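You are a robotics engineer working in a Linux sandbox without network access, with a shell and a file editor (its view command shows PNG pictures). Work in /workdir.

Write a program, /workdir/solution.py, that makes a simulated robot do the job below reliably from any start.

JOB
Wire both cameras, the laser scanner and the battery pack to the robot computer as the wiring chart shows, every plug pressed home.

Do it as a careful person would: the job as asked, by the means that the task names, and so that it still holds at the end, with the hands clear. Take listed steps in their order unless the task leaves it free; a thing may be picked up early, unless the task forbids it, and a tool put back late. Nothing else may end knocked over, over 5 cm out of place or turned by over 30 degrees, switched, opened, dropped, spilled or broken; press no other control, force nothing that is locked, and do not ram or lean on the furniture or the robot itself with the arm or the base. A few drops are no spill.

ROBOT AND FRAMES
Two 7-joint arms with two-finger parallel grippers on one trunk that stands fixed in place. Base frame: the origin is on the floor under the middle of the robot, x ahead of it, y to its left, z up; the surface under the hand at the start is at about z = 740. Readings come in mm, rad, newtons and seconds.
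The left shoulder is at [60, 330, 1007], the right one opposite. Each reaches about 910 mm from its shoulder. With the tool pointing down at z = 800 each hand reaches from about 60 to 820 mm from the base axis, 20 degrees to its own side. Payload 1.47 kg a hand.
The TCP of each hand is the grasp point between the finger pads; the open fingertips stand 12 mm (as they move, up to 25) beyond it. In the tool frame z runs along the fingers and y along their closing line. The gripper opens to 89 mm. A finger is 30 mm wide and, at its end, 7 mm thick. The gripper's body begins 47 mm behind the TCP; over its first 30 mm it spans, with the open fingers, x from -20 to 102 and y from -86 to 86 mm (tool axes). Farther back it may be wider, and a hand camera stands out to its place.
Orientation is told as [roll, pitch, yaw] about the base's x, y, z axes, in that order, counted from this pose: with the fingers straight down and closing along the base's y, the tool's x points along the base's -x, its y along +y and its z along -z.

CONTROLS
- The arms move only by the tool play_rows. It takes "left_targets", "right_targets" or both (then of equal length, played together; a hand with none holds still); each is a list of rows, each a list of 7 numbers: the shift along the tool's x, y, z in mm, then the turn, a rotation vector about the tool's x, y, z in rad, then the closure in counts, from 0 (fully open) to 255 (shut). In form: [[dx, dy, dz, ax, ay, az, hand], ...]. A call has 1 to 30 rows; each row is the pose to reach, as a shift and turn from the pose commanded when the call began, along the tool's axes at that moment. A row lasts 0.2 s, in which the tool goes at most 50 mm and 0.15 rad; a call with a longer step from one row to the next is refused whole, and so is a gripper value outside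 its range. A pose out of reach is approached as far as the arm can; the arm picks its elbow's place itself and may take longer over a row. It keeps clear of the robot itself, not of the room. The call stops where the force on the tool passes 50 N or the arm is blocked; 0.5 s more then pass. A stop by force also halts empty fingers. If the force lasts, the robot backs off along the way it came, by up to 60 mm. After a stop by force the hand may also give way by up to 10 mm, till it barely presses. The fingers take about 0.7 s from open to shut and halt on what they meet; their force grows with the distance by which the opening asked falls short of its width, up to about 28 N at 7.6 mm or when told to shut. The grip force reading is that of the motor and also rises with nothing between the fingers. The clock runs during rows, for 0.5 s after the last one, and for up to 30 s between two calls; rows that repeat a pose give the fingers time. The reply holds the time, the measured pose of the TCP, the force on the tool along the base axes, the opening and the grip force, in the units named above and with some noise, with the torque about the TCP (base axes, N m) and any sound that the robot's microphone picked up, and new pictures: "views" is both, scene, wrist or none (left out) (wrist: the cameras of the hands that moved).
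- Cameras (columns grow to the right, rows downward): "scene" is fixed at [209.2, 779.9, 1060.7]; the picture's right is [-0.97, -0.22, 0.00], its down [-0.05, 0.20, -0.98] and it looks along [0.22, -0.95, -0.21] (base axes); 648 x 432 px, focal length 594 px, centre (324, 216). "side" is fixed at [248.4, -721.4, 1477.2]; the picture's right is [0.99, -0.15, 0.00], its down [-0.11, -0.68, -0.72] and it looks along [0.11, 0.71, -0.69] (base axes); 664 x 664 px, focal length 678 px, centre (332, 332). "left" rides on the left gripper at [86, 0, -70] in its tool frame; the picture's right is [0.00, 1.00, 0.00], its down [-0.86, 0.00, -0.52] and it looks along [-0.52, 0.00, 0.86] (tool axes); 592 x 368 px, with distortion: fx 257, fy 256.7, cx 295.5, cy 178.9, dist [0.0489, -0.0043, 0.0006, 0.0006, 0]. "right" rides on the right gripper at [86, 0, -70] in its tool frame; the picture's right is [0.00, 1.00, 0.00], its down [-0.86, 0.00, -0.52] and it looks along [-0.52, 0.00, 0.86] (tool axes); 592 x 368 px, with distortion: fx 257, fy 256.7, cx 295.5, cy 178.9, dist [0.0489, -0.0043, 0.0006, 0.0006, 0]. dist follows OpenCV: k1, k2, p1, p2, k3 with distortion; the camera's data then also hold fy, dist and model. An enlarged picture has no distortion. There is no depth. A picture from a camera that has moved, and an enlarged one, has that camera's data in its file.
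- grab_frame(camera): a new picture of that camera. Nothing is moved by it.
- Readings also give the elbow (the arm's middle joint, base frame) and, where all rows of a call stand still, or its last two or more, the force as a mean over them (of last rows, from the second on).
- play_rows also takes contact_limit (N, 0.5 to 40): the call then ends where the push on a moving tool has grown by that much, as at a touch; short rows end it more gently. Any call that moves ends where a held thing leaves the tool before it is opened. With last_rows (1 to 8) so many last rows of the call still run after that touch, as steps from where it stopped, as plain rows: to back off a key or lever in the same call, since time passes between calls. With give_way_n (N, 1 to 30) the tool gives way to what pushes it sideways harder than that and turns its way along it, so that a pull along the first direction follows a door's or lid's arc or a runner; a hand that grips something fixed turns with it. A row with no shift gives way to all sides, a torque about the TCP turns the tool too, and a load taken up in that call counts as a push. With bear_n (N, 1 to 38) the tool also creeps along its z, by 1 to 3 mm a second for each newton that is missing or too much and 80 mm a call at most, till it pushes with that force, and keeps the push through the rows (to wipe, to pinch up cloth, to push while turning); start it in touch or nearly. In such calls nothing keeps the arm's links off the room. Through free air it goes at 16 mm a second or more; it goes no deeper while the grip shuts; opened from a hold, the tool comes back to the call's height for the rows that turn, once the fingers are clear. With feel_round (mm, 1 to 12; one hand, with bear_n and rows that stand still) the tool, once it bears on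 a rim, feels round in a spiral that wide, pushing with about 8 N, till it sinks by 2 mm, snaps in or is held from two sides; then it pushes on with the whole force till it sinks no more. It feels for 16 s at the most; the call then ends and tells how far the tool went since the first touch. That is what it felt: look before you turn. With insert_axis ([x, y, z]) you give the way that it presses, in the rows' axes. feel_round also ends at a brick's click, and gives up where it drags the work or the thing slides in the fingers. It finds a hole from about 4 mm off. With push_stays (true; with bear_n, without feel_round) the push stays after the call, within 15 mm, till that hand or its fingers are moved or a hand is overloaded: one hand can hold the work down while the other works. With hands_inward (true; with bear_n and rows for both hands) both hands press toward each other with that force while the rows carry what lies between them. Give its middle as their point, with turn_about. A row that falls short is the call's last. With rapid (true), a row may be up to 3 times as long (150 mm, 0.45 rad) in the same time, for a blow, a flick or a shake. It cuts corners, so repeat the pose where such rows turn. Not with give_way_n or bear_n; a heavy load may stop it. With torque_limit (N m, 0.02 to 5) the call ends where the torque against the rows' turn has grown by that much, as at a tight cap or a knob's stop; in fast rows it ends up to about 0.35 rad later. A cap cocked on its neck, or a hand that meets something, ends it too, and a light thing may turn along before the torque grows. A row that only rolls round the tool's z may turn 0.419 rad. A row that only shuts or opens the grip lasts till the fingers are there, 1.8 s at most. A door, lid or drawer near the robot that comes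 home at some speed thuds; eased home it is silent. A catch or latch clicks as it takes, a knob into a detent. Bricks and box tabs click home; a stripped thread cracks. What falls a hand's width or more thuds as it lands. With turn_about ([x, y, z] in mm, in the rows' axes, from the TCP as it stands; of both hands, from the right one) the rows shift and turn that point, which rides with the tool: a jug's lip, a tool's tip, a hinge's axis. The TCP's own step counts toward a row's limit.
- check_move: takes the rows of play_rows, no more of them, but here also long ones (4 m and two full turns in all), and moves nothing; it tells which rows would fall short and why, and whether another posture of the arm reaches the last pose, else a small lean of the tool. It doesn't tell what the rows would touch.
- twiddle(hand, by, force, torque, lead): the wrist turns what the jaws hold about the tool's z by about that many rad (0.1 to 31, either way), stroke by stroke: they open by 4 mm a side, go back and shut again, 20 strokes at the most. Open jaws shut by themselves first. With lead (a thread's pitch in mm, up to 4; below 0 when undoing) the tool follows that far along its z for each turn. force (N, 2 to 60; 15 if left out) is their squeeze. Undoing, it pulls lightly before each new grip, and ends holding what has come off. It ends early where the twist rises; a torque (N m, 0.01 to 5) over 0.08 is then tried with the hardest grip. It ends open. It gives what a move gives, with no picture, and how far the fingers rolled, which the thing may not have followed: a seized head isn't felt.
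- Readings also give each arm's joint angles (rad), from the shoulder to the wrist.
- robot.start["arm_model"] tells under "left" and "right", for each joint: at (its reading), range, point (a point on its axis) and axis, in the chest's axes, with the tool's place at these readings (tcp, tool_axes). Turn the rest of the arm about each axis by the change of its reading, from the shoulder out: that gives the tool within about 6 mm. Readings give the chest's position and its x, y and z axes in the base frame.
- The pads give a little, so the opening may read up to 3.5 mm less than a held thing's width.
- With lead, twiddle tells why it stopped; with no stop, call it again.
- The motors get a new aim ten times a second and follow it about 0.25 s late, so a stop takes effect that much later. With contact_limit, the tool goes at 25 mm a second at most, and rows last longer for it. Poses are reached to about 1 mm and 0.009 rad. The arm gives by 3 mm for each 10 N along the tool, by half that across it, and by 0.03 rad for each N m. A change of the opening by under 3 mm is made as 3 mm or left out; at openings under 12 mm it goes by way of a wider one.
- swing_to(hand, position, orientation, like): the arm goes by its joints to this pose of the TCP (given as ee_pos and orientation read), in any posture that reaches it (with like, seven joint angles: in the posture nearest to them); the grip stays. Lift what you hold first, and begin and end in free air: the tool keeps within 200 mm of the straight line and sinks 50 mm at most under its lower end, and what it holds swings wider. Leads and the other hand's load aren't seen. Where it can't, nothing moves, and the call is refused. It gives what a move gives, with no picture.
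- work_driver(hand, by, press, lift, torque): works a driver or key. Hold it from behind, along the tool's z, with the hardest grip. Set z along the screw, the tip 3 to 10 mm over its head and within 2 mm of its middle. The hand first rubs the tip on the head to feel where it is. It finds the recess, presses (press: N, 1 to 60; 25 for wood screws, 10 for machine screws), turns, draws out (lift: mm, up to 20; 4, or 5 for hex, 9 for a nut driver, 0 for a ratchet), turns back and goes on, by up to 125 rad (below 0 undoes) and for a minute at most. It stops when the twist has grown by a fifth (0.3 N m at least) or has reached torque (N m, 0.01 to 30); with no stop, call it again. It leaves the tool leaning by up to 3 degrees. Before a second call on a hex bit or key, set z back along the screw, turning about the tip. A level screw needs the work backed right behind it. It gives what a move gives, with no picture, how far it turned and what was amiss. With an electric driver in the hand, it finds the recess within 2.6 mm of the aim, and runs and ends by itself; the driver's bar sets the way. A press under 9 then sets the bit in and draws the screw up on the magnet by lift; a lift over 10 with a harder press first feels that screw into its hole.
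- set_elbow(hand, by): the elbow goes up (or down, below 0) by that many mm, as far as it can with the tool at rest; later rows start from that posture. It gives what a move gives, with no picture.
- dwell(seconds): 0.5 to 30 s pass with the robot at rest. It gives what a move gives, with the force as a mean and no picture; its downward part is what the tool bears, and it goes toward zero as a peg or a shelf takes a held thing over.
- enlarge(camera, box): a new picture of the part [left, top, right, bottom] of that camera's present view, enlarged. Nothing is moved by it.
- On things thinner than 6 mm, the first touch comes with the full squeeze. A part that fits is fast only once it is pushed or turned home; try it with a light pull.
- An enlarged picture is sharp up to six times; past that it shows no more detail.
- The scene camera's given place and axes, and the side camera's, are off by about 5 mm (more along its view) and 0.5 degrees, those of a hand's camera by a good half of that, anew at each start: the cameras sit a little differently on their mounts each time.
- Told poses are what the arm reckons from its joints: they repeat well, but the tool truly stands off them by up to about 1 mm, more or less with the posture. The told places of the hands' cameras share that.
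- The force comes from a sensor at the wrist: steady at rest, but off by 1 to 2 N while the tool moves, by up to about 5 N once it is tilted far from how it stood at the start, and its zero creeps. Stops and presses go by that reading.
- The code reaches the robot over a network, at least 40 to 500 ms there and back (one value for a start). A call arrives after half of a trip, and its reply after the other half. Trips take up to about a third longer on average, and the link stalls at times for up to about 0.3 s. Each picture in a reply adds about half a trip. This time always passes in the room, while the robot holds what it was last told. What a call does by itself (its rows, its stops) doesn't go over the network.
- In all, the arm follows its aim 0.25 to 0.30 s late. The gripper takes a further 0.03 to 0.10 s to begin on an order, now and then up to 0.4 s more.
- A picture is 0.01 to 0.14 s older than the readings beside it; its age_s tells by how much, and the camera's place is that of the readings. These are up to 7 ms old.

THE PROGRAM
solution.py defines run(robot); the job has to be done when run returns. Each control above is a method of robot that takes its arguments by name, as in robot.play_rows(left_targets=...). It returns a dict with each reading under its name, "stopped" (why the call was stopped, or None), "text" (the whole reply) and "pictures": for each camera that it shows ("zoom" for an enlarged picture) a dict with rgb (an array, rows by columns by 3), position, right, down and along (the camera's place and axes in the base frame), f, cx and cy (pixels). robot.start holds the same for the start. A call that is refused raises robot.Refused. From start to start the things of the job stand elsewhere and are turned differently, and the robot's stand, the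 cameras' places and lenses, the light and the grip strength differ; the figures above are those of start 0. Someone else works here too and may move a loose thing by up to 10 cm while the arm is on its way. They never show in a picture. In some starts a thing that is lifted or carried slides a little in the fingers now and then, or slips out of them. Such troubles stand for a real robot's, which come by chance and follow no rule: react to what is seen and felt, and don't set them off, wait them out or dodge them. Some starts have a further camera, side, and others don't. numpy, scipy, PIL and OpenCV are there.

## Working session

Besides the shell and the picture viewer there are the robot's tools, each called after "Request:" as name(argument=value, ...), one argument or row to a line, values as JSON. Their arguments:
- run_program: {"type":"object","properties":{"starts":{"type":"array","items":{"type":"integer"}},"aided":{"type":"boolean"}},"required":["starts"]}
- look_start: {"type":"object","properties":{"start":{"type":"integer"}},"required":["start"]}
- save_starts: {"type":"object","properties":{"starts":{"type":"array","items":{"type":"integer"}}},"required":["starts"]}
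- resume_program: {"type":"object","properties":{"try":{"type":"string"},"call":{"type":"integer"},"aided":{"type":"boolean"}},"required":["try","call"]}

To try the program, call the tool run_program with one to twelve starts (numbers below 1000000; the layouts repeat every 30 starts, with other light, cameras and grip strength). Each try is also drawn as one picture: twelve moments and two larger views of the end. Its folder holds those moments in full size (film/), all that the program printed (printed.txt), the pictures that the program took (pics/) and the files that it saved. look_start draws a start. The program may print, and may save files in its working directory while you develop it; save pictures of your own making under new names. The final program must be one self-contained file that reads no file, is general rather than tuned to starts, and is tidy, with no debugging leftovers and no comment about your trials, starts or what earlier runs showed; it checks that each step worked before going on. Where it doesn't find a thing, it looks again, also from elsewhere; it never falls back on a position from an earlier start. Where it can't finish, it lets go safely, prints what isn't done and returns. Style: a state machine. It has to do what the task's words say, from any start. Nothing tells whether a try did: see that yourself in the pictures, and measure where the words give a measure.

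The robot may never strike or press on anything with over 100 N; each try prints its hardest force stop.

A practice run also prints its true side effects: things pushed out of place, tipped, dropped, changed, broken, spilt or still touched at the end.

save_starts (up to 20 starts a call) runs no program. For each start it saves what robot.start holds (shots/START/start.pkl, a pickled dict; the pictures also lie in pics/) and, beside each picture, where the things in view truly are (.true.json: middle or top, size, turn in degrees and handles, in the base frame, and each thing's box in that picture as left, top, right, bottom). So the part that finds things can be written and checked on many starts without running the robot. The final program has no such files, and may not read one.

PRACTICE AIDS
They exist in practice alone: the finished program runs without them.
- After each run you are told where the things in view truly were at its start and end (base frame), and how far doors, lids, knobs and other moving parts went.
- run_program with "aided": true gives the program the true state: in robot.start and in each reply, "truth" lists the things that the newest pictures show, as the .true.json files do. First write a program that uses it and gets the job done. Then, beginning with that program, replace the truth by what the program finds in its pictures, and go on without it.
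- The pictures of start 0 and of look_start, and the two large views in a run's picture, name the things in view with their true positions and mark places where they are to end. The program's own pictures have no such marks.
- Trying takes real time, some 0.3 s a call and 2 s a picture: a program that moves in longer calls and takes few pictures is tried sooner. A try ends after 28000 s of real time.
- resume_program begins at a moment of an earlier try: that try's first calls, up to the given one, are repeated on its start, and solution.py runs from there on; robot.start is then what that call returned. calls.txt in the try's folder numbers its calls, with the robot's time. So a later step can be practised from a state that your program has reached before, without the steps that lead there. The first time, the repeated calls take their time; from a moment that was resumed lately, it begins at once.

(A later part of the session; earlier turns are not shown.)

Request:
run_program(
  starts=[1,4,6,15],
  aided=true,
)

```text
start 1: the program ran to its end; ended at 43 s after 51 calls; force stops 0; side effects: none; picture: runs/007_start1/film.png
truly, at the start (base frame, mm): green lead middle [345.0, 72.0, 743.0]; green plug middle [341.0, 240.0, 746.0], turned 1.0 degrees; green plug middle [349.0, -95.0, 746.0], turned 1.0 degrees; red lead middle [395.0, 95.0, 743.0]; red plug middle [390.0, 241.0, 746.0], turned 1.0 degrees; red plug middle [397.0, -50.0, 746.0], turned 1.0 degrees; orange lead middle [284.0, 107.0, 743.0]; orange plug middle [295.0, 293.0, 745.0], turned -4.0 degrees; orange plug middle [272.0, -78.0, 745.0], turned -4.0 degrees; purple lead middle [236.0, 133.0, 743.0]; purple plug middle [236.0, 338.0, 745.0], turned 0.0 degrees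; purple plug middle [236.0, -73.0, 745.0], turned 0.0 degrees; wiring chart middle [729.0, 138.0, 873.0], turned -98.0 degrees; battery middle [395.0, -230.0, 751.0], turned -86.0 degrees; top deck middle [505.0, -270.0, 748.0], turned -88.0 degrees; drive unit middle [288.0, -232.0, 771.0], turned -90.0 degrees
truly, at the end (base frame, mm): green lead middle [345.0, 72.0, 743.0]; green plug middle [341.0, 240.0, 746.0], turned 1.0 degrees; green plug middle [349.0, -95.0, 746.0], turned 1.0 degrees; red lead middle [395.0, 95.0, 743.0]; red plug middle [390.0, 241.0, 746.0], turned 1.0 degrees; red plug middle [397.0, -50.0, 746.0], turned 1.0 degrees; orange lead middle [284.0, 107.0, 743.0]; orange plug middle [295.0, 293.0, 745.0], turned -4.0 degrees; orange plug middle [272.0, -78.0, 745.0], turned -4.0 degrees; purple lead middle [236.0, 133.0, 743.0]; purple plug middle [236.0, 338.0, 745.0], turned 0.0 degrees; purple plug middle [236.0, -73.0, 745.0], turned 0.0 degrees; drive unit middle [288.0, -232.0, 771.0], turned -90.0 degrees; battery middle [395.0, -230.0, 751.0], turned -86.0 degrees; drive unit middle [288.0, -318.0, 771.0], turned -90.0 degrees; motor board middle [395.0, -310.0, 751.0], turned -93.0 degrees
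136, -0.25, 1.822, -2.862] dq 0.47 dt 1.5 err [-0.44 -0.13  0.  ]
right want [ 1.05 -0.87 -0.71  2.46  0.18  1.28 -2.76] c 0.0 got [1.052, -0.871, -0.719, 2.464, 0.176, 1.274, -2.761] dq 1.13 dt 2.1 err [-0.54  0.53  0.  ]
left want [ 1.08  0.24 -0.27  2.41  1.93  0.64 -2.48] c 0.0 got [1.049, 0.241, -0.239, 2.412, 1.929, 0.628, -2.485] dq 2.18 dt 4.8 err [-0.55  0.3  -0.6 ]
 move left [1.054, 0.037, -0.225, 2.447, 1.684, 0.541, -2.215] dt 1.2 err [0.3 0.  0.3]
left want [ 2.34  0.48 -1.59  2.66  0.48  0.06 -2.76] c 0.0 got [2.346, 0.466, -1.602, 2.665, 0.433, 0.058, -2.728] dq 1.36 dt 2.4 err [ 0.3 -0.2  0.4]
 move left [2.129, 0.447, -1.367, 2.674, 0.407, -0.052, -2.676] dt 1.1 err [-0.3 -0.1 -0.6]
 move left [2.857, 0.332, -2.562, 2.916, 0.035, -0.08, -2.854] dt 2.3 err [0.3 0.7 0.3]
 move left [3.054, 0.319, -3.039, 2.96, -0.049, -0.112, -3.061] dt 1.9 err [-0.7 -0.8 -0.5]
 move left [3.077, 0.38, -3.058, 2.976, -0.051, -0.066, -3.06] dt 1.7 err [ 53.7  -0.6 -72. ]
left want [ 2.31 -0.49 -1.99  1.86 -0.32  1.45 -2.69] c 0.0 got [2.26, -0.552, -1.911, 1.852, -0.377, 1.473, -2.641] dq 1.52 dt 2.7 err [-0.12 -0.2   0.32]
left want [ 1.06 -1.26 -1.04  2.13 -0.28  1.84 -2.81] c 4.2 got [1.063, -1.264, -1.038, 2.131, -0.279, 1.838, -2.812] dq 1.2 dt 3.0 err [-0.24 -0.03 -0.3 ]
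right want [ 1.07  0.51 -0.03  2.    1.92  0.45 -2.31] c 0.0 got [1.093, 0.508, -0.054, 1.995, 1.913, 0.454, -2.297] dq 1.74 dt 2.8 err [-0.05  0.8   0.2 ]
 move right [1.094, 0.349, -0.045, 2.044, 1.679, 0.415, -2.046] dt 1.2 err [-0.6 -1.5 -0.8]
right want [ 1.56  0.5  -0.65  1.95 -0.48  0.5  -1.73] c 0.1 got [1.564, 0.501, -0.648, 1.941, -0.468, 0.504, -1.735] dq 2.15 dt 3.3 err [ 0.5 -0.3 -0.1]
 move right [1.55, 0.56, -0.637, 1.95, -0.473, 0.445, -1.695] dt 1.0 err [-0.1  0.1  1.2]
 move right [1.724, 0.138, -0.984, 2.372, -0.918, 0.374, -1.562] dt 1.7 err [-0.6  0.1 -2.2]
 move right [1.649, -0.133, -1.049, 2.519, -1.276, 0.452, -1.443] dt 1.2 err [ 0.4 -0.3  0.4]
 move right [1.614, -0.588, -0.745, 2.588, -1.173, 0.939, -1.539] dt 1.3 err [-0.1  0.1  0.7]
right want [ 0.39  0.54  0.22  1.46  0.09  1.47 -2.57] c 0.0 got [0.368, 0.541, 0.251, 1.454, 0.077, 1.47, -2.562] dq 1.26 dt 2.3 err [0.18 0.5  0.42]
right want [ 1.05 -0.87 -0.71  2.46  0.18  1.28 -2.76] c 0.0 got [1.049, -0.873, -0.714, 2.466, 0.173, 1.274, -2.756] dq 1.41 dt 2.5 err [-0.64 -0.07 -0.4 ]
real end 11:41:35 50 cpu 1 {'play_rows': [11, 8.7], 'swing_to': [10, 14.5], 'grab_frame': [4, 4.4], 'enlarge': [26, 22.1]}

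start 4: the program ran to its end; ended at 59 s after 51 calls; force stops 0; side effects: none; picture: runs/007_start4/film.png
truly, at the start (base frame, mm): green lead middle [512.0, 75.0, 743.0]; green plug middle [490.0, 241.0, 746.0], turned 7.0 degrees; green plug middle [533.0, -91.0, 746.0], turned 7.0 degrees; red lead middle [550.0, 123.0, 743.0]; red plug middle [548.0, 269.0, 746.0], turned 0.0 degrees; red plug middle [550.0, -23.0, 746.0], turned 0.0 degrees; orange lead middle [431.0, 80.0, 743.0]; orange plug middle [425.0, 266.0, 745.0], turned 2.0 degrees; orange plug middle [436.0, -105.0, 745.0], turned 2.0 degrees; purple lead middle [383.0, 16.0, 743.0]; purple plug middle [378.0, 222.0, 745.0], turned 1.0 degrees; purple plug middle [388.0, -189.0, 745.0], turned 1.0 degrees; drive unit middle [437.0, -282.0, 771.0], turned -90.0 degrees; battery middle [545.0, -280.0, 751.0], turned -86.0 degrees; drive unit middle [437.0, -368.0, 771.0], turned -90.0 degrees; motor board middle [545.0, -360.0, 751.0], turned -93.0 degrees
truly, at the end (base frame, mm): green lead middle [512.0, 75.0, 743.0]; green plug middle [490.0, 241.0, 746.0], turned 7.0 degrees; green plug middle [533.0, -91.0, 746.0], turned 7.0 degrees; red lead middle [550.0, 123.0, 743.0]; red plug middle [548.0, 269.0, 746.0], turned 0.0 degrees; red plug middle [550.0, -23.0, 746.0], turned 0.0 degrees; orange lead middle [431.0, 80.0, 743.0]; orange plug middle [425.0, 266.0, 745.0], turned 2.0 degrees; orange plug middle [436.0, -105.0, 745.0], turned 2.0 degrees; purple lead middle [383.0, 16.0, 743.0]; purple plug middle [378.0, 222.0, 745.0], turned 1.0 degrees; purple plug middle [388.0, -189.0, 745.0], turned 1.0 degrees; drive unit middle [437.0, -282.0, 771.0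], turned -90.0 degrees; battery middle [545.0, -280.0, 751.0], turned -86.0 degrees; drive unit middle [437.0, -368.0, 771.0], turned -90.0 degrees; motor board middle [545.0, -360.0, 751.0], turned -93.0 degrees
  0.  ]
right want [ 1.63 -0.81 -1.29  1.98 -0.07  1.37 -2.78] c 0.1 got [1.641, -0.822, -1.292, 1.97, -0.082, 1.375, -2.768] dq 1.17 dt 2.4 err [ 0.26  0.13 -0.4 ]
left want [ 1.    0.6  -0.51  1.96  1.73  0.85 -2.21] c 0.0 got [0.965, 0.593, -0.466, 1.955, 1.714, 0.831, -2.215] dq 2.04 dt 10.9 err [ 0.34  0.35 -0.6 ]
 move left [1.0, 0.433, -0.497, 1.983, 1.545, 0.801, -2.051] dt 2.4 err [-1.3  0.1  0.4]
left want [ 1.42  0.58 -0.91  2.11  0.37  0.17 -2.77] c 0.1 got [1.403, 0.564, -0.892, 2.114, 0.312, 0.161, -2.738] dq 1.18 dt 2.6 err [ 0.2  0.3 -0.2]
 move left [1.325, 0.607, -0.798, 2.117, 0.332, 0.091, -2.735] dt 2.1 err [ 0.4  0.2 -0.4]
 move left [1.038, 0.262, -0.784, 2.363, -0.086, 0.005, -2.731] dt 3.1 err [-0.2 -1.2  0.7]
 move left [0.499, 0.166, -0.421, 2.423, -0.215, -0.042, -2.82] dt 1.8 err [-0.1 -1.   0.6]
 move left [0.648, -0.253, -0.572, 2.531, -0.667, 0.262, -2.498] dt 2.2 err [-0.4  0.8 -0.2]
left want [-0.04  0.93  0.5   0.85 -0.28  1.78 -2.8 ] c 5.0 got [-0.028, 0.935, 0.497, 0.838, -0.274, 1.787, -2.803] dq 1.68 dt 3.0 err [ 0.88 -0.6   0.52]
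left want [ 1.56 -1.06 -1.29  1.79 -0.3   1.67 -2.81] c 1.6 got [1.562, -1.066, -1.292, 1.792, -0.302, 1.676, -2.808] dq 1.99 dt 4.8 err [-0.24 -0.03  0.  ]
right want [ 0.8   0.77 -0.04  1.59  1.39  0.69 -2.02] c 0.4 got [0.803, 0.768, -0.042, 1.587, 1.396, 0.695, -2.021] dq 1.59 dt 2.9 err [ 0.26  0.55 -0.1 ]
 move right [0.822, 0.634, -0.07, 1.62, 1.281, 0.728, -1.868] dt 2.5 err [-1.  -0.4 -0.3]
right want [ 1.18  0.66 -0.54  1.72 -0.27  0.41 -2.11] c 0.2 got [1.152, 0.648, -0.513, 1.717, -0.302, 0.412, -2.094] dq 1.55 dt 2.9 err [ 0.  -0.6 -0.1]
 move right [1.143, 0.702, -0.51, 1.723, -0.309, 0.358, -2.061] dt 2.2 err [0.8 0.3 0.8]
 move right [1.07, 0.384, -0.616, 2.114, -0.482, 0.197, -2.145] dt 2.4 err [-0.4  0.  -0.1]
 move right [0.941, 0.283, -0.623, 2.25, -0.531, 0.105, -2.241] dt 2.6 err [-0.3  1.3  0.6]
 move right [1.162, -0.119, -0.747, 2.356, -0.822, 0.417, -2.058] dt 2.1 err [-0.1 -1.1 -0.5]
REFUSED it found no way there; nothing moved
right want [ 0.28  0.92  0.23  0.83 -0.03  1.71 -2.69] c 1000000.0 got [1.162, -0.119, -0.747, 2.356, -0.822, 0.417, -2.058] dq 1.52 dt 0.0 err [-95.52 -74.8   46.32]
right want [ 1.64 -0.83 -1.28  1.98 -0.09  1.37 -2.76] c 0.0 got [1.646, -0.857, -1.278, 1.977, -0.113, 1.368, -2.74] dq 0.95 dt 3.1 err [0.26 0.33 0.4 ]
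real end 11:41:43 59 cpu 1 {'play_rows': [11, 10.0], 'swing_to': [10, 14.4], 'grab_frame': [4, 6.1], 'enlarge': [26, 27.4]}

start 6: the program ran to its end; ended at 59 s after 51 calls; force stops 0; side effects: none; picture: runs/007_start6/film.png
truly, at the start (base frame, mm): green lead middle [394.0, 6.0, 743.0]; green plug middle [356.0, 169.0, 746.0], turned 14.0 degrees; green plug middle [399.0, -157.0, 746.0], turned -10.0 degrees; red lead middle [402.0, 122.0, 745.0]; red plug middle [430.0, 257.0, 746.0], turned 4.0 degrees; red plug middle [313.0, 13.0, 747.0], turned -51.0 degrees; orange lead middle [339.0, 52.0, 743.0]; orange plug middle [338.0, 238.0, 745.0], turned 0.0 degrees; orange plug middle [340.0, -133.0, 745.0], turned 0.0 degrees; purple lead middle [302.0, -8.0, 743.0]; purple plug middle [299.0, 198.0, 745.0], turned 1.0 degrees; purple plug middle [309.0, -213.0, 745.0], turned 1.0 degrees; battery middle [445.0, -280.0, 751.0], turned -86.0 degrees; drive unit middle [338.0, -282.0, 771.0], turned -90.0 degrees; wiring chart middle [732.0, 83.0, 873.0], turned -93.0 degrees; top deck middle [555.0, -320.0, 748.0], turned -88.0 degrees
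truly, at the end (base frame, mm): green lead middle [394.0, 6.0, 743.0]; green plug middle [356.0, 169.0, 746.0], turned 14.0 degrees; green plug middle [399.0, -157.0, 746.0], turned -10.0 degrees; red lead middle [402.0, 122.0, 745.0]; red plug middle [430.0, 257.0, 746.0], turned 4.0 degrees; red plug middle [313.0, 13.0, 747.0], turned -51.0 degrees; orange lead middle [339.0, 52.0, 743.0]; orange plug middle [338.0, 238.0, 745.0], turned 0.0 degrees; orange plug middle [340.0, -133.0, 745.0], turned 0.0 degrees; purple lead middle [302.0, -8.0, 743.0]; purple plug middle [299.0, 198.0, 745.0], turned 1.0 degrees; purple plug middle [309.0, -213.0, 745.0], turned 1.0 degrees; drive unit middle [338.0, -282.0, 771.0], turned -90.0 degrees; battery middle [445.0, -280.0, 751.0], turned -86.0 degrees; drive unit middle [338.0, -368.0, 771.0], turned -90.0 degrees; motor board middle [445.0, -360.0, 751.0], turned -93.0 degrees
17, -0.22, 1.674, -2.812] dq 0.46 dt 1.6 err [-0.44 -0.23  0.1 ]
right want [ 1.22 -0.9  -0.96  2.3   0.01  1.36 -2.76] c 0.0 got [1.22, -0.901, -0.955, 2.307, 0.002, 1.353, -2.758] dq 1.02 dt 2.2 err [-0.44 -0.17 -0.3 ]
left want [ 1.19  0.51 -0.47  2.07  1.67  0.87 -2.29] c 0.0 got [1.133, 0.501, -0.412, 2.072, 1.649, 0.848, -2.297] dq 1.89 dt 10.0 err [ 0.03  0.2  -0.9 ]
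 move left [1.159, 0.33, -0.435, 2.098, 1.475, 0.817, -2.117] dt 2.3 err [-0.8  0.   1. ]
left want [ 1.96  0.53 -1.27  2.41  0.43  0.13 -2.7 ] c 0.0 got [1.958, 0.503, -1.271, 2.423, 0.346, 0.124, -2.637] dq 1.05 dt 2.5 err [-0.3  0.5  0.3]
 move left [1.808, 0.527, -1.101, 2.424, 0.356, 0.038, -2.623] dt 2.1 err [ 1.   0.  -0.5]
 move left [2.236, 0.253, -1.864, 2.705, 0.016, -0.061, -2.724] dt 2.3 err [-0.3 -0.1  0.1]
 move left [2.625, 0.164, -2.466, 2.772, -0.002, -0.103, -2.958] dt 1.8 err [ 0.3 -0.5  0.6]
 move left [3.075, 0.637, -2.854, 2.869, 0.141, 0.291, -3.049] dt 2.2 err [ 0.6 -1.1 -0.5]
left want [ 2.76 -0.56 -2.36  1.58 -0.25  1.5  -2.7 ] c 0.0 got [2.679, -0.613, -2.238, 1.578, -0.321, 1.524, -2.642] dq 1.28 dt 2.5 err [ 0.28 -0.4  -0.18]
left want [ 1.2  -1.13 -1.09  2.11 -0.23  1.68 -2.8 ] c 1.8 got [1.203, -1.141, -1.087, 2.117, -0.237, 1.679, -2.789] dq 1.48 dt 3.4 err [-0.44  0.17  0.2 ]
right want [ 1.25  0.47 -0.46  2.12  1.67  0.86 -2.32] c 0.0 got [1.213, 0.466, -0.421, 2.124, 1.669, 0.845, -2.325] dq 1.67 dt 3.0 err [ 0.26 -0.39 -0.3 ]
 move right [1.239, 0.291, -0.44, 2.152, 1.491, 0.803, -2.142] dt 2.2 err [-1.   0.1 -0.2]
right want [ 1.66  0.56 -0.88  2.03 -0.17  0.35 -2.05] c 0.2 got [1.679, 0.576, -0.904, 2.03, -0.115, 0.346, -2.094] dq 1.66 dt 3.0 err [ 0.4 -0.5  0.4]
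 move right [1.639, 0.635, -0.855, 2.039, -0.103, 0.283, -2.07] dt 2.0 err [-0.9  0.4 -0.4]
 move right [1.904, 0.323, -1.319, 2.431, -0.387, 0.141, -2.096] dt 2.2 err [-0.5  0.1  0. ]
 move right [2.096, 0.267, -1.669, 2.578, -0.449, 0.045, -2.196] dt 2.5 err [0.9 1.  1.5]
 move right [3.018, 0.515, -2.445, 2.686, -0.03, 0.34, -2.522] dt 2.0 err [-0.3 -1.  -0.6]
right want [ 0.57  0.61 -0.18  1.32  0.24  1.56 -2.78] c 0.1 got [0.527, 0.606, -0.12, 1.333, 0.218, 1.548, -2.766] dq 2.45 dt 4.7 err [-0.82 -0.6  -0.38]
right want [ 1.22 -0.9  -0.96  2.3   0.01  1.36 -2.76] c 0.0 got [1.22, -0.899, -0.956, 2.309, 0.005, 1.351, -2.756] dq 1.5 dt 3.3 err [-0.34  0.43 -0.7 ]
real end 11:41:44 58 cpu 1 {'play_rows': [11, 10.2], 'swing_to': [10, 15.5], 'grab_frame': [4, 5.3], 'enlarge': [26, 26.4]}

start 15: the program ran to its end; ended at 61 s after 51 calls; force stops 0; side effects: none; picture: runs/007_start15/film.png
truly, at the start (base frame, mm): green lead middle [329.0, -126.0, 745.0]; green plug middle [386.0, 30.0, 746.0], turned -24.0 degrees; green plug middle [320.0, -290.0, 746.0], turned 12.0 degrees; red lead middle [427.0, -145.0, 743.0]; red plug middle [429.0, 1.0, 746.0], turned -1.0 degrees; red plug middle [424.0, -291.0, 746.0], turned -1.0 degrees; orange lead middle [346.0, -45.0, 743.0]; orange plug middle [348.0, 140.0, 745.0], turned -9.0 degrees; orange plug middle [358.0, -230.0, 745.0], turned 1.0 degrees; purple lead middle [293.0, -139.0, 743.0]; purple plug middle [308.0, 66.0, 745.0], turned -4.0 degrees; purple plug middle [278.0, -344.0, 745.0], turned -4.0 degrees; battery middle [445.0, -430.0, 751.0], turned -86.0 degrees; drive unit middle [338.0, -432.0, 771.0], turned -90.0 degrees; motor board middle [445.0, -510.0, 751.0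], turned -93.0 degrees; drive unit middle [338.0, -518.0, 771.0], turned -90.0 degrees
truly, at the end (base frame, mm): green lead middle [329.0, -126.0, 745.0]; green plug middle [386.0, 30.0, 746.0], turned -24.0 degrees; green plug middle [320.0, -290.0, 746.0], turned 12.0 degrees; red lead middle [427.0, -145.0, 743.0]; red plug middle [429.0, 1.0, 746.0], turned -1.0 degrees; red plug middle [424.0, -291.0, 746.0], turned -1.0 degrees; orange lead middle [346.0, -45.0, 743.0]; orange plug middle [348.0, 140.0, 745.0], turned -9.0 degrees; orange plug middle [358.0, -230.0, 745.0], turned 1.0 degrees; purple lead middle [293.0, -139.0, 743.0]; purple plug middle [308.0, 66.0, 745.0], turned -4.0 degrees; purple plug middle [278.0, -344.0, 745.0], turned -4.0 degrees; drive unit middle [338.0, -432.0, 771.0], turned -90.0 degrees; battery middle [445.0, -430.0, 751.0], turned -86.0 degrees; drive unit middle [338.0, -518.0, 771.0], turned -90.0 degrees; motor board middle [445.0, -510.0, 751.0], turned -93.0 degrees
948, 2.314, 0.026, 1.332, -2.758] dq 0.92 dt 2.1 err [-0.64 -0.43 -0.6 ]
right want [ 1.19 -1.13 -1.1   2.1  -0.24  1.7  -2.81] c 2.1 got [1.19, -1.131, -1.094, 2.098, -0.241, 1.696, -2.813] dq 0.46 dt 1.7 err [-0.04 -0.17  0.1 ]
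left want [ 0.56  0.79  0.69  2.1   0.24 -0.47 -0.74] c 0.3 got [0.565, 0.784, 0.677, 2.105, 0.209, -0.464, -0.707] dq 2.01 dt 10.4 err [-0.34  0.14  0.4 ]
 move left [0.536, 0.578, 0.709, 2.142, 0.262, -0.321, -0.654] dt 2.3 err [ 0.5  0.4 -0.5]
left want [ 1.06  0.42 -0.22  1.94 -0.8   0.52 -1.62] c 0.0 got [1.026, 0.415, -0.188, 1.937, -0.824, 0.531, -1.602] dq 1.06 dt 3.1 err [-0.7 -0.4 -0.1]
 move left [1.035, 0.475, -0.206, 1.936, -0.874, 0.482, -1.532] dt 2.1 err [ 0.8 -0.1  0.6]
 move left [0.897, 0.122, -0.305, 2.327, -1.038, 0.344, -1.607] dt 3.0 err [ 0.3  0.3 -0.9]
 move left [0.792, 0.0, -0.386, 2.471, -1.171, 0.25, -1.642] dt 2.6 err [0.  0.3 0.1]
 move left [0.923, -0.393, -0.351, 2.599, -0.929, 0.562, -1.862] dt 2.1 err [0.9 0.4 0.4]
left want [ 0.47  0.63 -0.02  1.3   0.17  1.55 -2.72] c 0.0 got [0.438, 0.628, 0.03, 1.293, 0.145, 1.553, -2.707] dq 1.3 dt 2.6 err [ 0.18 -0.6  -0.38]
left want [ 1.23 -0.88 -0.95  2.31  0.03  1.33 -2.76] c 0.0 got [1.232, -0.873, -0.949, 2.306, 0.024, 1.339, -2.756] dq 1.5 dt 3.3 err [ 0.06 -0.13 -0.3 ]
right want [ 1.59  0.19 -0.82  2.54  2.37  0.54 -2.58] c 0.0 got [1.529, 0.185, -0.754, 2.541, 2.381, 0.536, -2.597] dq 2.61 dt 4.1 err [-0.07 -0.13 -0.5 ]
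 move right [1.546, -0.086, -0.724, 2.527, 2.197, 0.262, -2.473] dt 2.2 err [0.2 0.3 0. ]
right want [ 1.97  0.51 -1.28  2.44  0.42  0.11 -2.72] c 0.0 got [1.957, 0.485, -1.283, 2.443, 0.332, 0.105, -2.644] dq 1.77 dt 3.2 err [0.6 0.  0. ]
 move right [1.806, 0.508, -1.112, 2.45, 0.34, 0.019, -2.625] dt 2.2 err [-0.9  0.3 -0.2]
 move right [2.267, 0.239, -1.934, 2.714, -0.035, -0.061, -2.723] dt 2.4 err [ 0.1 -0.6  0.2]
 move right [2.691, 0.155, -2.574, 2.779, -0.056, -0.113, -2.948] dt 1.7 err [ 0.2  0.4 -0.3]
 move right [3.068, 0.641, -2.876, 2.876, 0.126, 0.288, -3.054] dt 2.2 err [0.6 1.4 0.5]
right want [ 2.76 -0.54 -2.39  1.6  -0.23  1.5  -2.73] c 0.0 got [2.669, -0.588, -2.258, 1.593, -0.305, 1.515, -2.672] dq 1.28 dt 2.5 err [-0.02  0.1   0.22]
right want [ 1.19 -1.13 -1.1   2.1  -0.24  1.7  -2.81] c 2.1 got [1.197, -1.134, -1.096, 2.094, -0.243, 1.702, -2.805] dq 1.48 dt 3.4 err [-0.34  0.03  0.1 ]
real end 11:41:45 60 cpu 1 {'play_rows': [11, 10.4], 'swing_to': [10, 15.8], 'grab_frame': [4, 5.6], 'enlarge': [26, 28.1]}
```

```bash
cd /workdir; ls runs; for r in $(ls -d runs/* | tail -4); do grep real $r/printed.txt; done; cat $(ls -d runs/* | tail -1)/printed.txt
```

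```text
003_start6
004_start0
005_start0
006_start0
007_start1
007_start15
007_start4
007_start6
real start 11:40:44
real end 11:41:35 50 cpu 1 {'play_rows': [11, 8.7], 'swing_to': [10, 14.5], 'grab_frame': [4, 4.4], 'enlarge': [26, 22.1]}
real start 11:40:45
real end 11:41:45 60 cpu 1 {'play_rows': [11, 10.4], 'swing_to': [10, 15.8], 'grab_frame': [4, 5.6], 'enlarge': [26, 28.1]}
real start 11:40:45
real end 11:41:43 59 cpu 1 {'play_rows': [11, 10.0], 'swing_to': [10, 14.4], 'grab_frame': [4, 6.1], 'enlarge': [26, 27.4]}
real start 11:40:46
real end 11:41:44 58 cpu 1 {'play_rows': [11, 10.2], 'swing_to': [10, 15.5], 'grab_frame': [4, 5.3], 'enlarge': [26, 26.4]}
real start 11:40:46
left want [ 1.19 -1.11 -1.09  2.12 -0.22  1.67 -2.82] c 1.8 got [1.189, -1.114, -1.091, 2.117, -0.22, 1.674, -2.812] dq 0.46 dt 1.6 err [-0.44 -0.23  0.1 ]
right want [ 1.22 -0.9  -0.96  2.3   0.01  1.36 -2.76] c 0.0 got [1.22, -0.901, -0.955, 2.307, 0.002, 1.353, -2.758] dq 1.02 dt 2.2 err [-0.44 -0.17 -0.3 ]
left want [ 1.19  0.51 -0.47  2.07  1.67  0.87 -2.29] c 0.0 got [1.133, 0.501, -0.412, 2.072, 1.649, 0.848, -2.297] dq 1.89 dt 10.0 err [ 0.03  0.2  -0.9 ]
 move left [1.159, 0.33, -0.435, 2.098, 1.475, 0.817, -2.117] dt 2.3 err [-0.8  0.   1. ]
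left want [ 1.96  0.53 -1.27  2.41  0.43  0.13 -2.7 ] c 0.0 got [1.958, 0.503, -1.271, 2.423, 0.346, 0.124, -2.637] dq 1.05 dt 2.5 err [-0.3  0.5  0.3]
 move left [1.808, 0.527, -1.101, 2.424, 0.356, 0.038, -2.623] dt 2.1 err [ 1.   0.  -0.5]
 move left [2.236, 0.253, -1.864, 2.705, 0.016, -0.061, -2.724] dt 2.3 err [-0.3 -0.1  0.1]
 move left [2.625, 0.164, -2.466, 2.772, -0.002, -0.103, -2.958] dt 1.8 err [ 0.3 -0.5  0.6]
 move left [3.075, 0.637, -2.854, 2.869, 0.141, 0.291, -3.049] dt 2.2 err [ 0.6 -1.1 -0.5]
left want [ 2.76 -0.56 -2.36  1.58 -0.25  1.5  -2.7 ] c 0.0 got [2.679, -0.613, -2.238, 1.578, -0.321, 1.524, -2.642] dq 1.28 dt 2.5 err [ 0.28 -0.4  -0.18]
left want [ 1.2  -1.13 -1.09  2.11 -0.23  1.68 -2.8 ] c 1.8 got [1.203, -1.141, -1.087, 2.117, -0.237, 1.679, -2.789] dq 1.48 dt 3.4 err [-0.44  0.17  0.2 ]
right want [ 1.25  0.47 -0.46  2.12  1.67  0.86 -2.32] c 0.0 got [1.213, 0.466, -0.421, 2.124, 1.669, 0.845, -2.325] dq 1.67 dt 3.0 err [ 0.26 -0.39 -0.3 ]
 move right [1.239, 0.291, -0.44, 2.152, 1.491, 0.803, -2.142] dt 2.2 err [-1.   0.1 -0.2]
right want [ 1.66  0.56 -0.88  2.03 -0.17  0.35 -2.05] c 0.2 got [1.679, 0.576, -0.904, 2.03, -0.115, 0.346, -2.094] dq 1.66 dt 3.0 err [ 0.4 -0.5  0.4]
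 move right [1.639, 0.635, -0.855, 2.039, -0.103, 0.283, -2.07] dt 2.0 err [-0.9  0.4 -0.4]
 move right [1.904, 0.323, -1.319, 2.431, -0.387, 0.141, -2.096] dt 2.2 err [-0.5  0.1  0. ]
 move right [2.096, 0.267, -1.669, 2.578, -0.449, 0.045, -2.196] dt 2.5 err [0.9 1.  1.5]
 move right [3.018, 0.515, -2.445, 2.686, -0.03, 0.34, -2.522] dt 2.0 err [-0.3 -1.  -0.6]
right want [ 0.57  0.61 -0.18  1.32  0.24  1.56 -2.78] c 0.1 got [0.527, 0.606, -0.12, 1.333, 0.218, 1.548, -2.766] dq 2.45 dt 4.7 err [-0.82 -0.6  -0.38]
right want [ 1.22 -0.9  -0.96  2.3   0.01  1.36 -2.76] c 0.0 got [1.22, -0.899, -0.956, 2.309, 0.005, 1.351, -2.756] dq 1.5 dt 3.3 err [-0.34  0.43 -0.7 ]
real end 11:41:44 58 cpu 1 {'play_rows': [11, 10.2], 'swing_to': [10, 15.5], 'grab_frame': [4, 5.3], 'enlarge': [26, 26.4]}
```

```bash
cd /workdir; ls; ls src dev runs; cat build.sh 2>/dev/null || cat dev/build.sh; cat src/a_head.py src/b_geom.py
```

```text
dev
pics
runs
shots
solution.py
src
start0
dev:
base0.py
build.sh
e1.py
e2.py
e3.py
e4.py
guard.py
kin.py
lib.py
mont.py
out
t1.py
t2.py
t3.py
t4.py
t5.py
u.py

runs:
003_start6
004_start0
005_start0
006_start0
007_start1
007_start15
007_start4
007_start6

src:
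a_head.py
b_geom.py
c_arm.py
d_hand.py
#!/bin/bash
# usage: build.sh out extra...
cd /workdir; out=$1; shift; cat src/[a-y]_*.py "$@" > $out
"""Wire the sensor rig: two cameras, the laser scanner and the battery pack to the computer.

The plugs lie on the bench and the sockets face up.  Each plug is therefore taken
with a leaning hand, turned nose down, lined up with its socket in the hand
camera's picture and pressed home.  Lengths are in mm, angles in rad.
"""
import cv2
import numpy as np
from scipy.optimize import least_squares
from scipy.spatial.transform import Rotation

cv2.setNumThreads(1)

# ---------------------------------------------------------------- geometry

EX, EY, EZ = np.eye(3)
HANDS = ("left", "right")
SIDE = {"left": 1.0, "right": -1.0}
TOOL_DOWN = np.diag([-1.0, 1.0, -1.0])


def unit(v):
    v = np.asarray(v, float)
    return v / np.linalg.norm(v, axis=-1, keepdims=True)


def turn(vector):
    return Rotation.from_rotvec(vector).as_matrix()


def turn_vector(matrix):
    return Rotation.from_matrix(matrix).as_rotvec()


def angle_between(a, b):
    """Angle between two orientations."""
    trace = np.einsum("...ij,...ij->...", a, b)
    return np.arccos(np.clip((trace - 1) / 2, -1, 1))


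class Pose:
    """A place p and an orientation R, whose columns are the axes."""

    def __init__(self, p, R):
        self.p, self.R = np.array(p, float), np.array(R, float)

    def __mul__(self, other):
        return Pose(self.p + self.R @ other.p, self.R @ other.R)

    def inverse(self):
        return Pose(-self.R.T @ self.p, self.R.T)

    def apply(self, points):
        return np.asarray(points, float) @ self.R.T + self.p

    def shifted(self, by):
        return Pose(self.p + by, self.R)

    def nudged(self, step):
        """Shifted by step[:3] and turned by step[3:6], both in its own axes."""
        return self * Pose(step[:3], turn(step[3:6]))

    def toward(self, other, share):
        swing = turn_vector(self.R.T @ other.R)
        return Pose(self.p + share * (other.p - self.p), self.R @ turn(share * swing))


class View:
    """A picture together with its camera (x right, y down, z along the view)."""

    def __init__(self, picture, mount_error=None):
        self.rgb = np.ascontiguousarray(picture["rgb"][:, :, :3])
        u, _, vt = np.linalg.svd(np.stack([picture[k] for k in ("right", "down", "along")], 1))
        self.camera = Pose(picture["position"], u @ vt)
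        if mount_error is not None:
            self.camera = self.camera * mount_error
        self.f = np.array([picture["f"], picture.get("fy", picture["f"])], float)
        self.centre = np.array([picture["cx"], picture["cy"]], float) - 0.5
        self.dist = np.array(picture.get("dist", np.zeros(5)), float)
        self.size = np.array(self.rgb.shape[1::-1])
        self.colours = {}

    def project(self, points):
        local = (np.asarray(points, float) - self.camera.p) @ self.camera.R
        flat = local[..., :2] / np.maximum(local[..., 2:], 1e-3)
        if self.dist.any():
            r2 = np.minimum((flat ** 2).sum(-1, keepdims=True), 4.0)
            flat = flat * (1 + self.dist[0] * r2 + self.dist[1] * r2 ** 2)
        return self.centre + self.f * flat

    def rays(self, pixels):
        bent = (np.asarray(pixels, float) - self.centre) / self.f
        flat = bent
        for _ in range(5 if self.dist.any() else 0):
            r2 = (flat ** 2).sum(-1, keepdims=True)
            flat = bent / (1 + self.dist[0] * r2 + self.dist[1] * r2 ** 2)
        return unit(np.concatenate([flat, np.ones_like(flat[..., :1])], -1)) @ self.camera.R.T

    def on_level(self, pixels, z):
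        rays = self.rays(pixels)
        return self.camera.p + rays * (z - self.camera.p[2]) / np.minimum(rays[..., 2:], -1e-3)

    def scale(self, point):
        """Pixels to the mm at that point."""
        return self.f[0] / ((point - self.camera.p) @ self.camera.R[:, 2])

    def shows(self, pixels, margin=0):
        return ((pixels >= margin) & (pixels <= self.size - 1 - margin)).all(-1)


def sample(image, pixels):
    """Values of an image at fractional pixels; zero outside of it."""
    pixels = np.clip(np.asarray(pixels, np.float32), -9, 9000)
    flat = pixels.reshape(-1, 2)
    count = len(flat)
    grid = np.zeros((-(-count // 1024) * 1024, 2), np.float32)
    grid[:count] = flat
    values = cv2.remap(image, grid.reshape(-1, 1024, 2), None, cv2.INTER_LINEAR)
    return values.reshape(-1, *image.shape[2:])[:count].reshape(pixels.shape[:-1] + image.shape[2:])


def level_grid(xs, ys, z):
    x, y = np.meshgrid(xs, ys, indexing="ij")
    return np.stack([x, y, np.full(x.shape, float(z))], -1)
```

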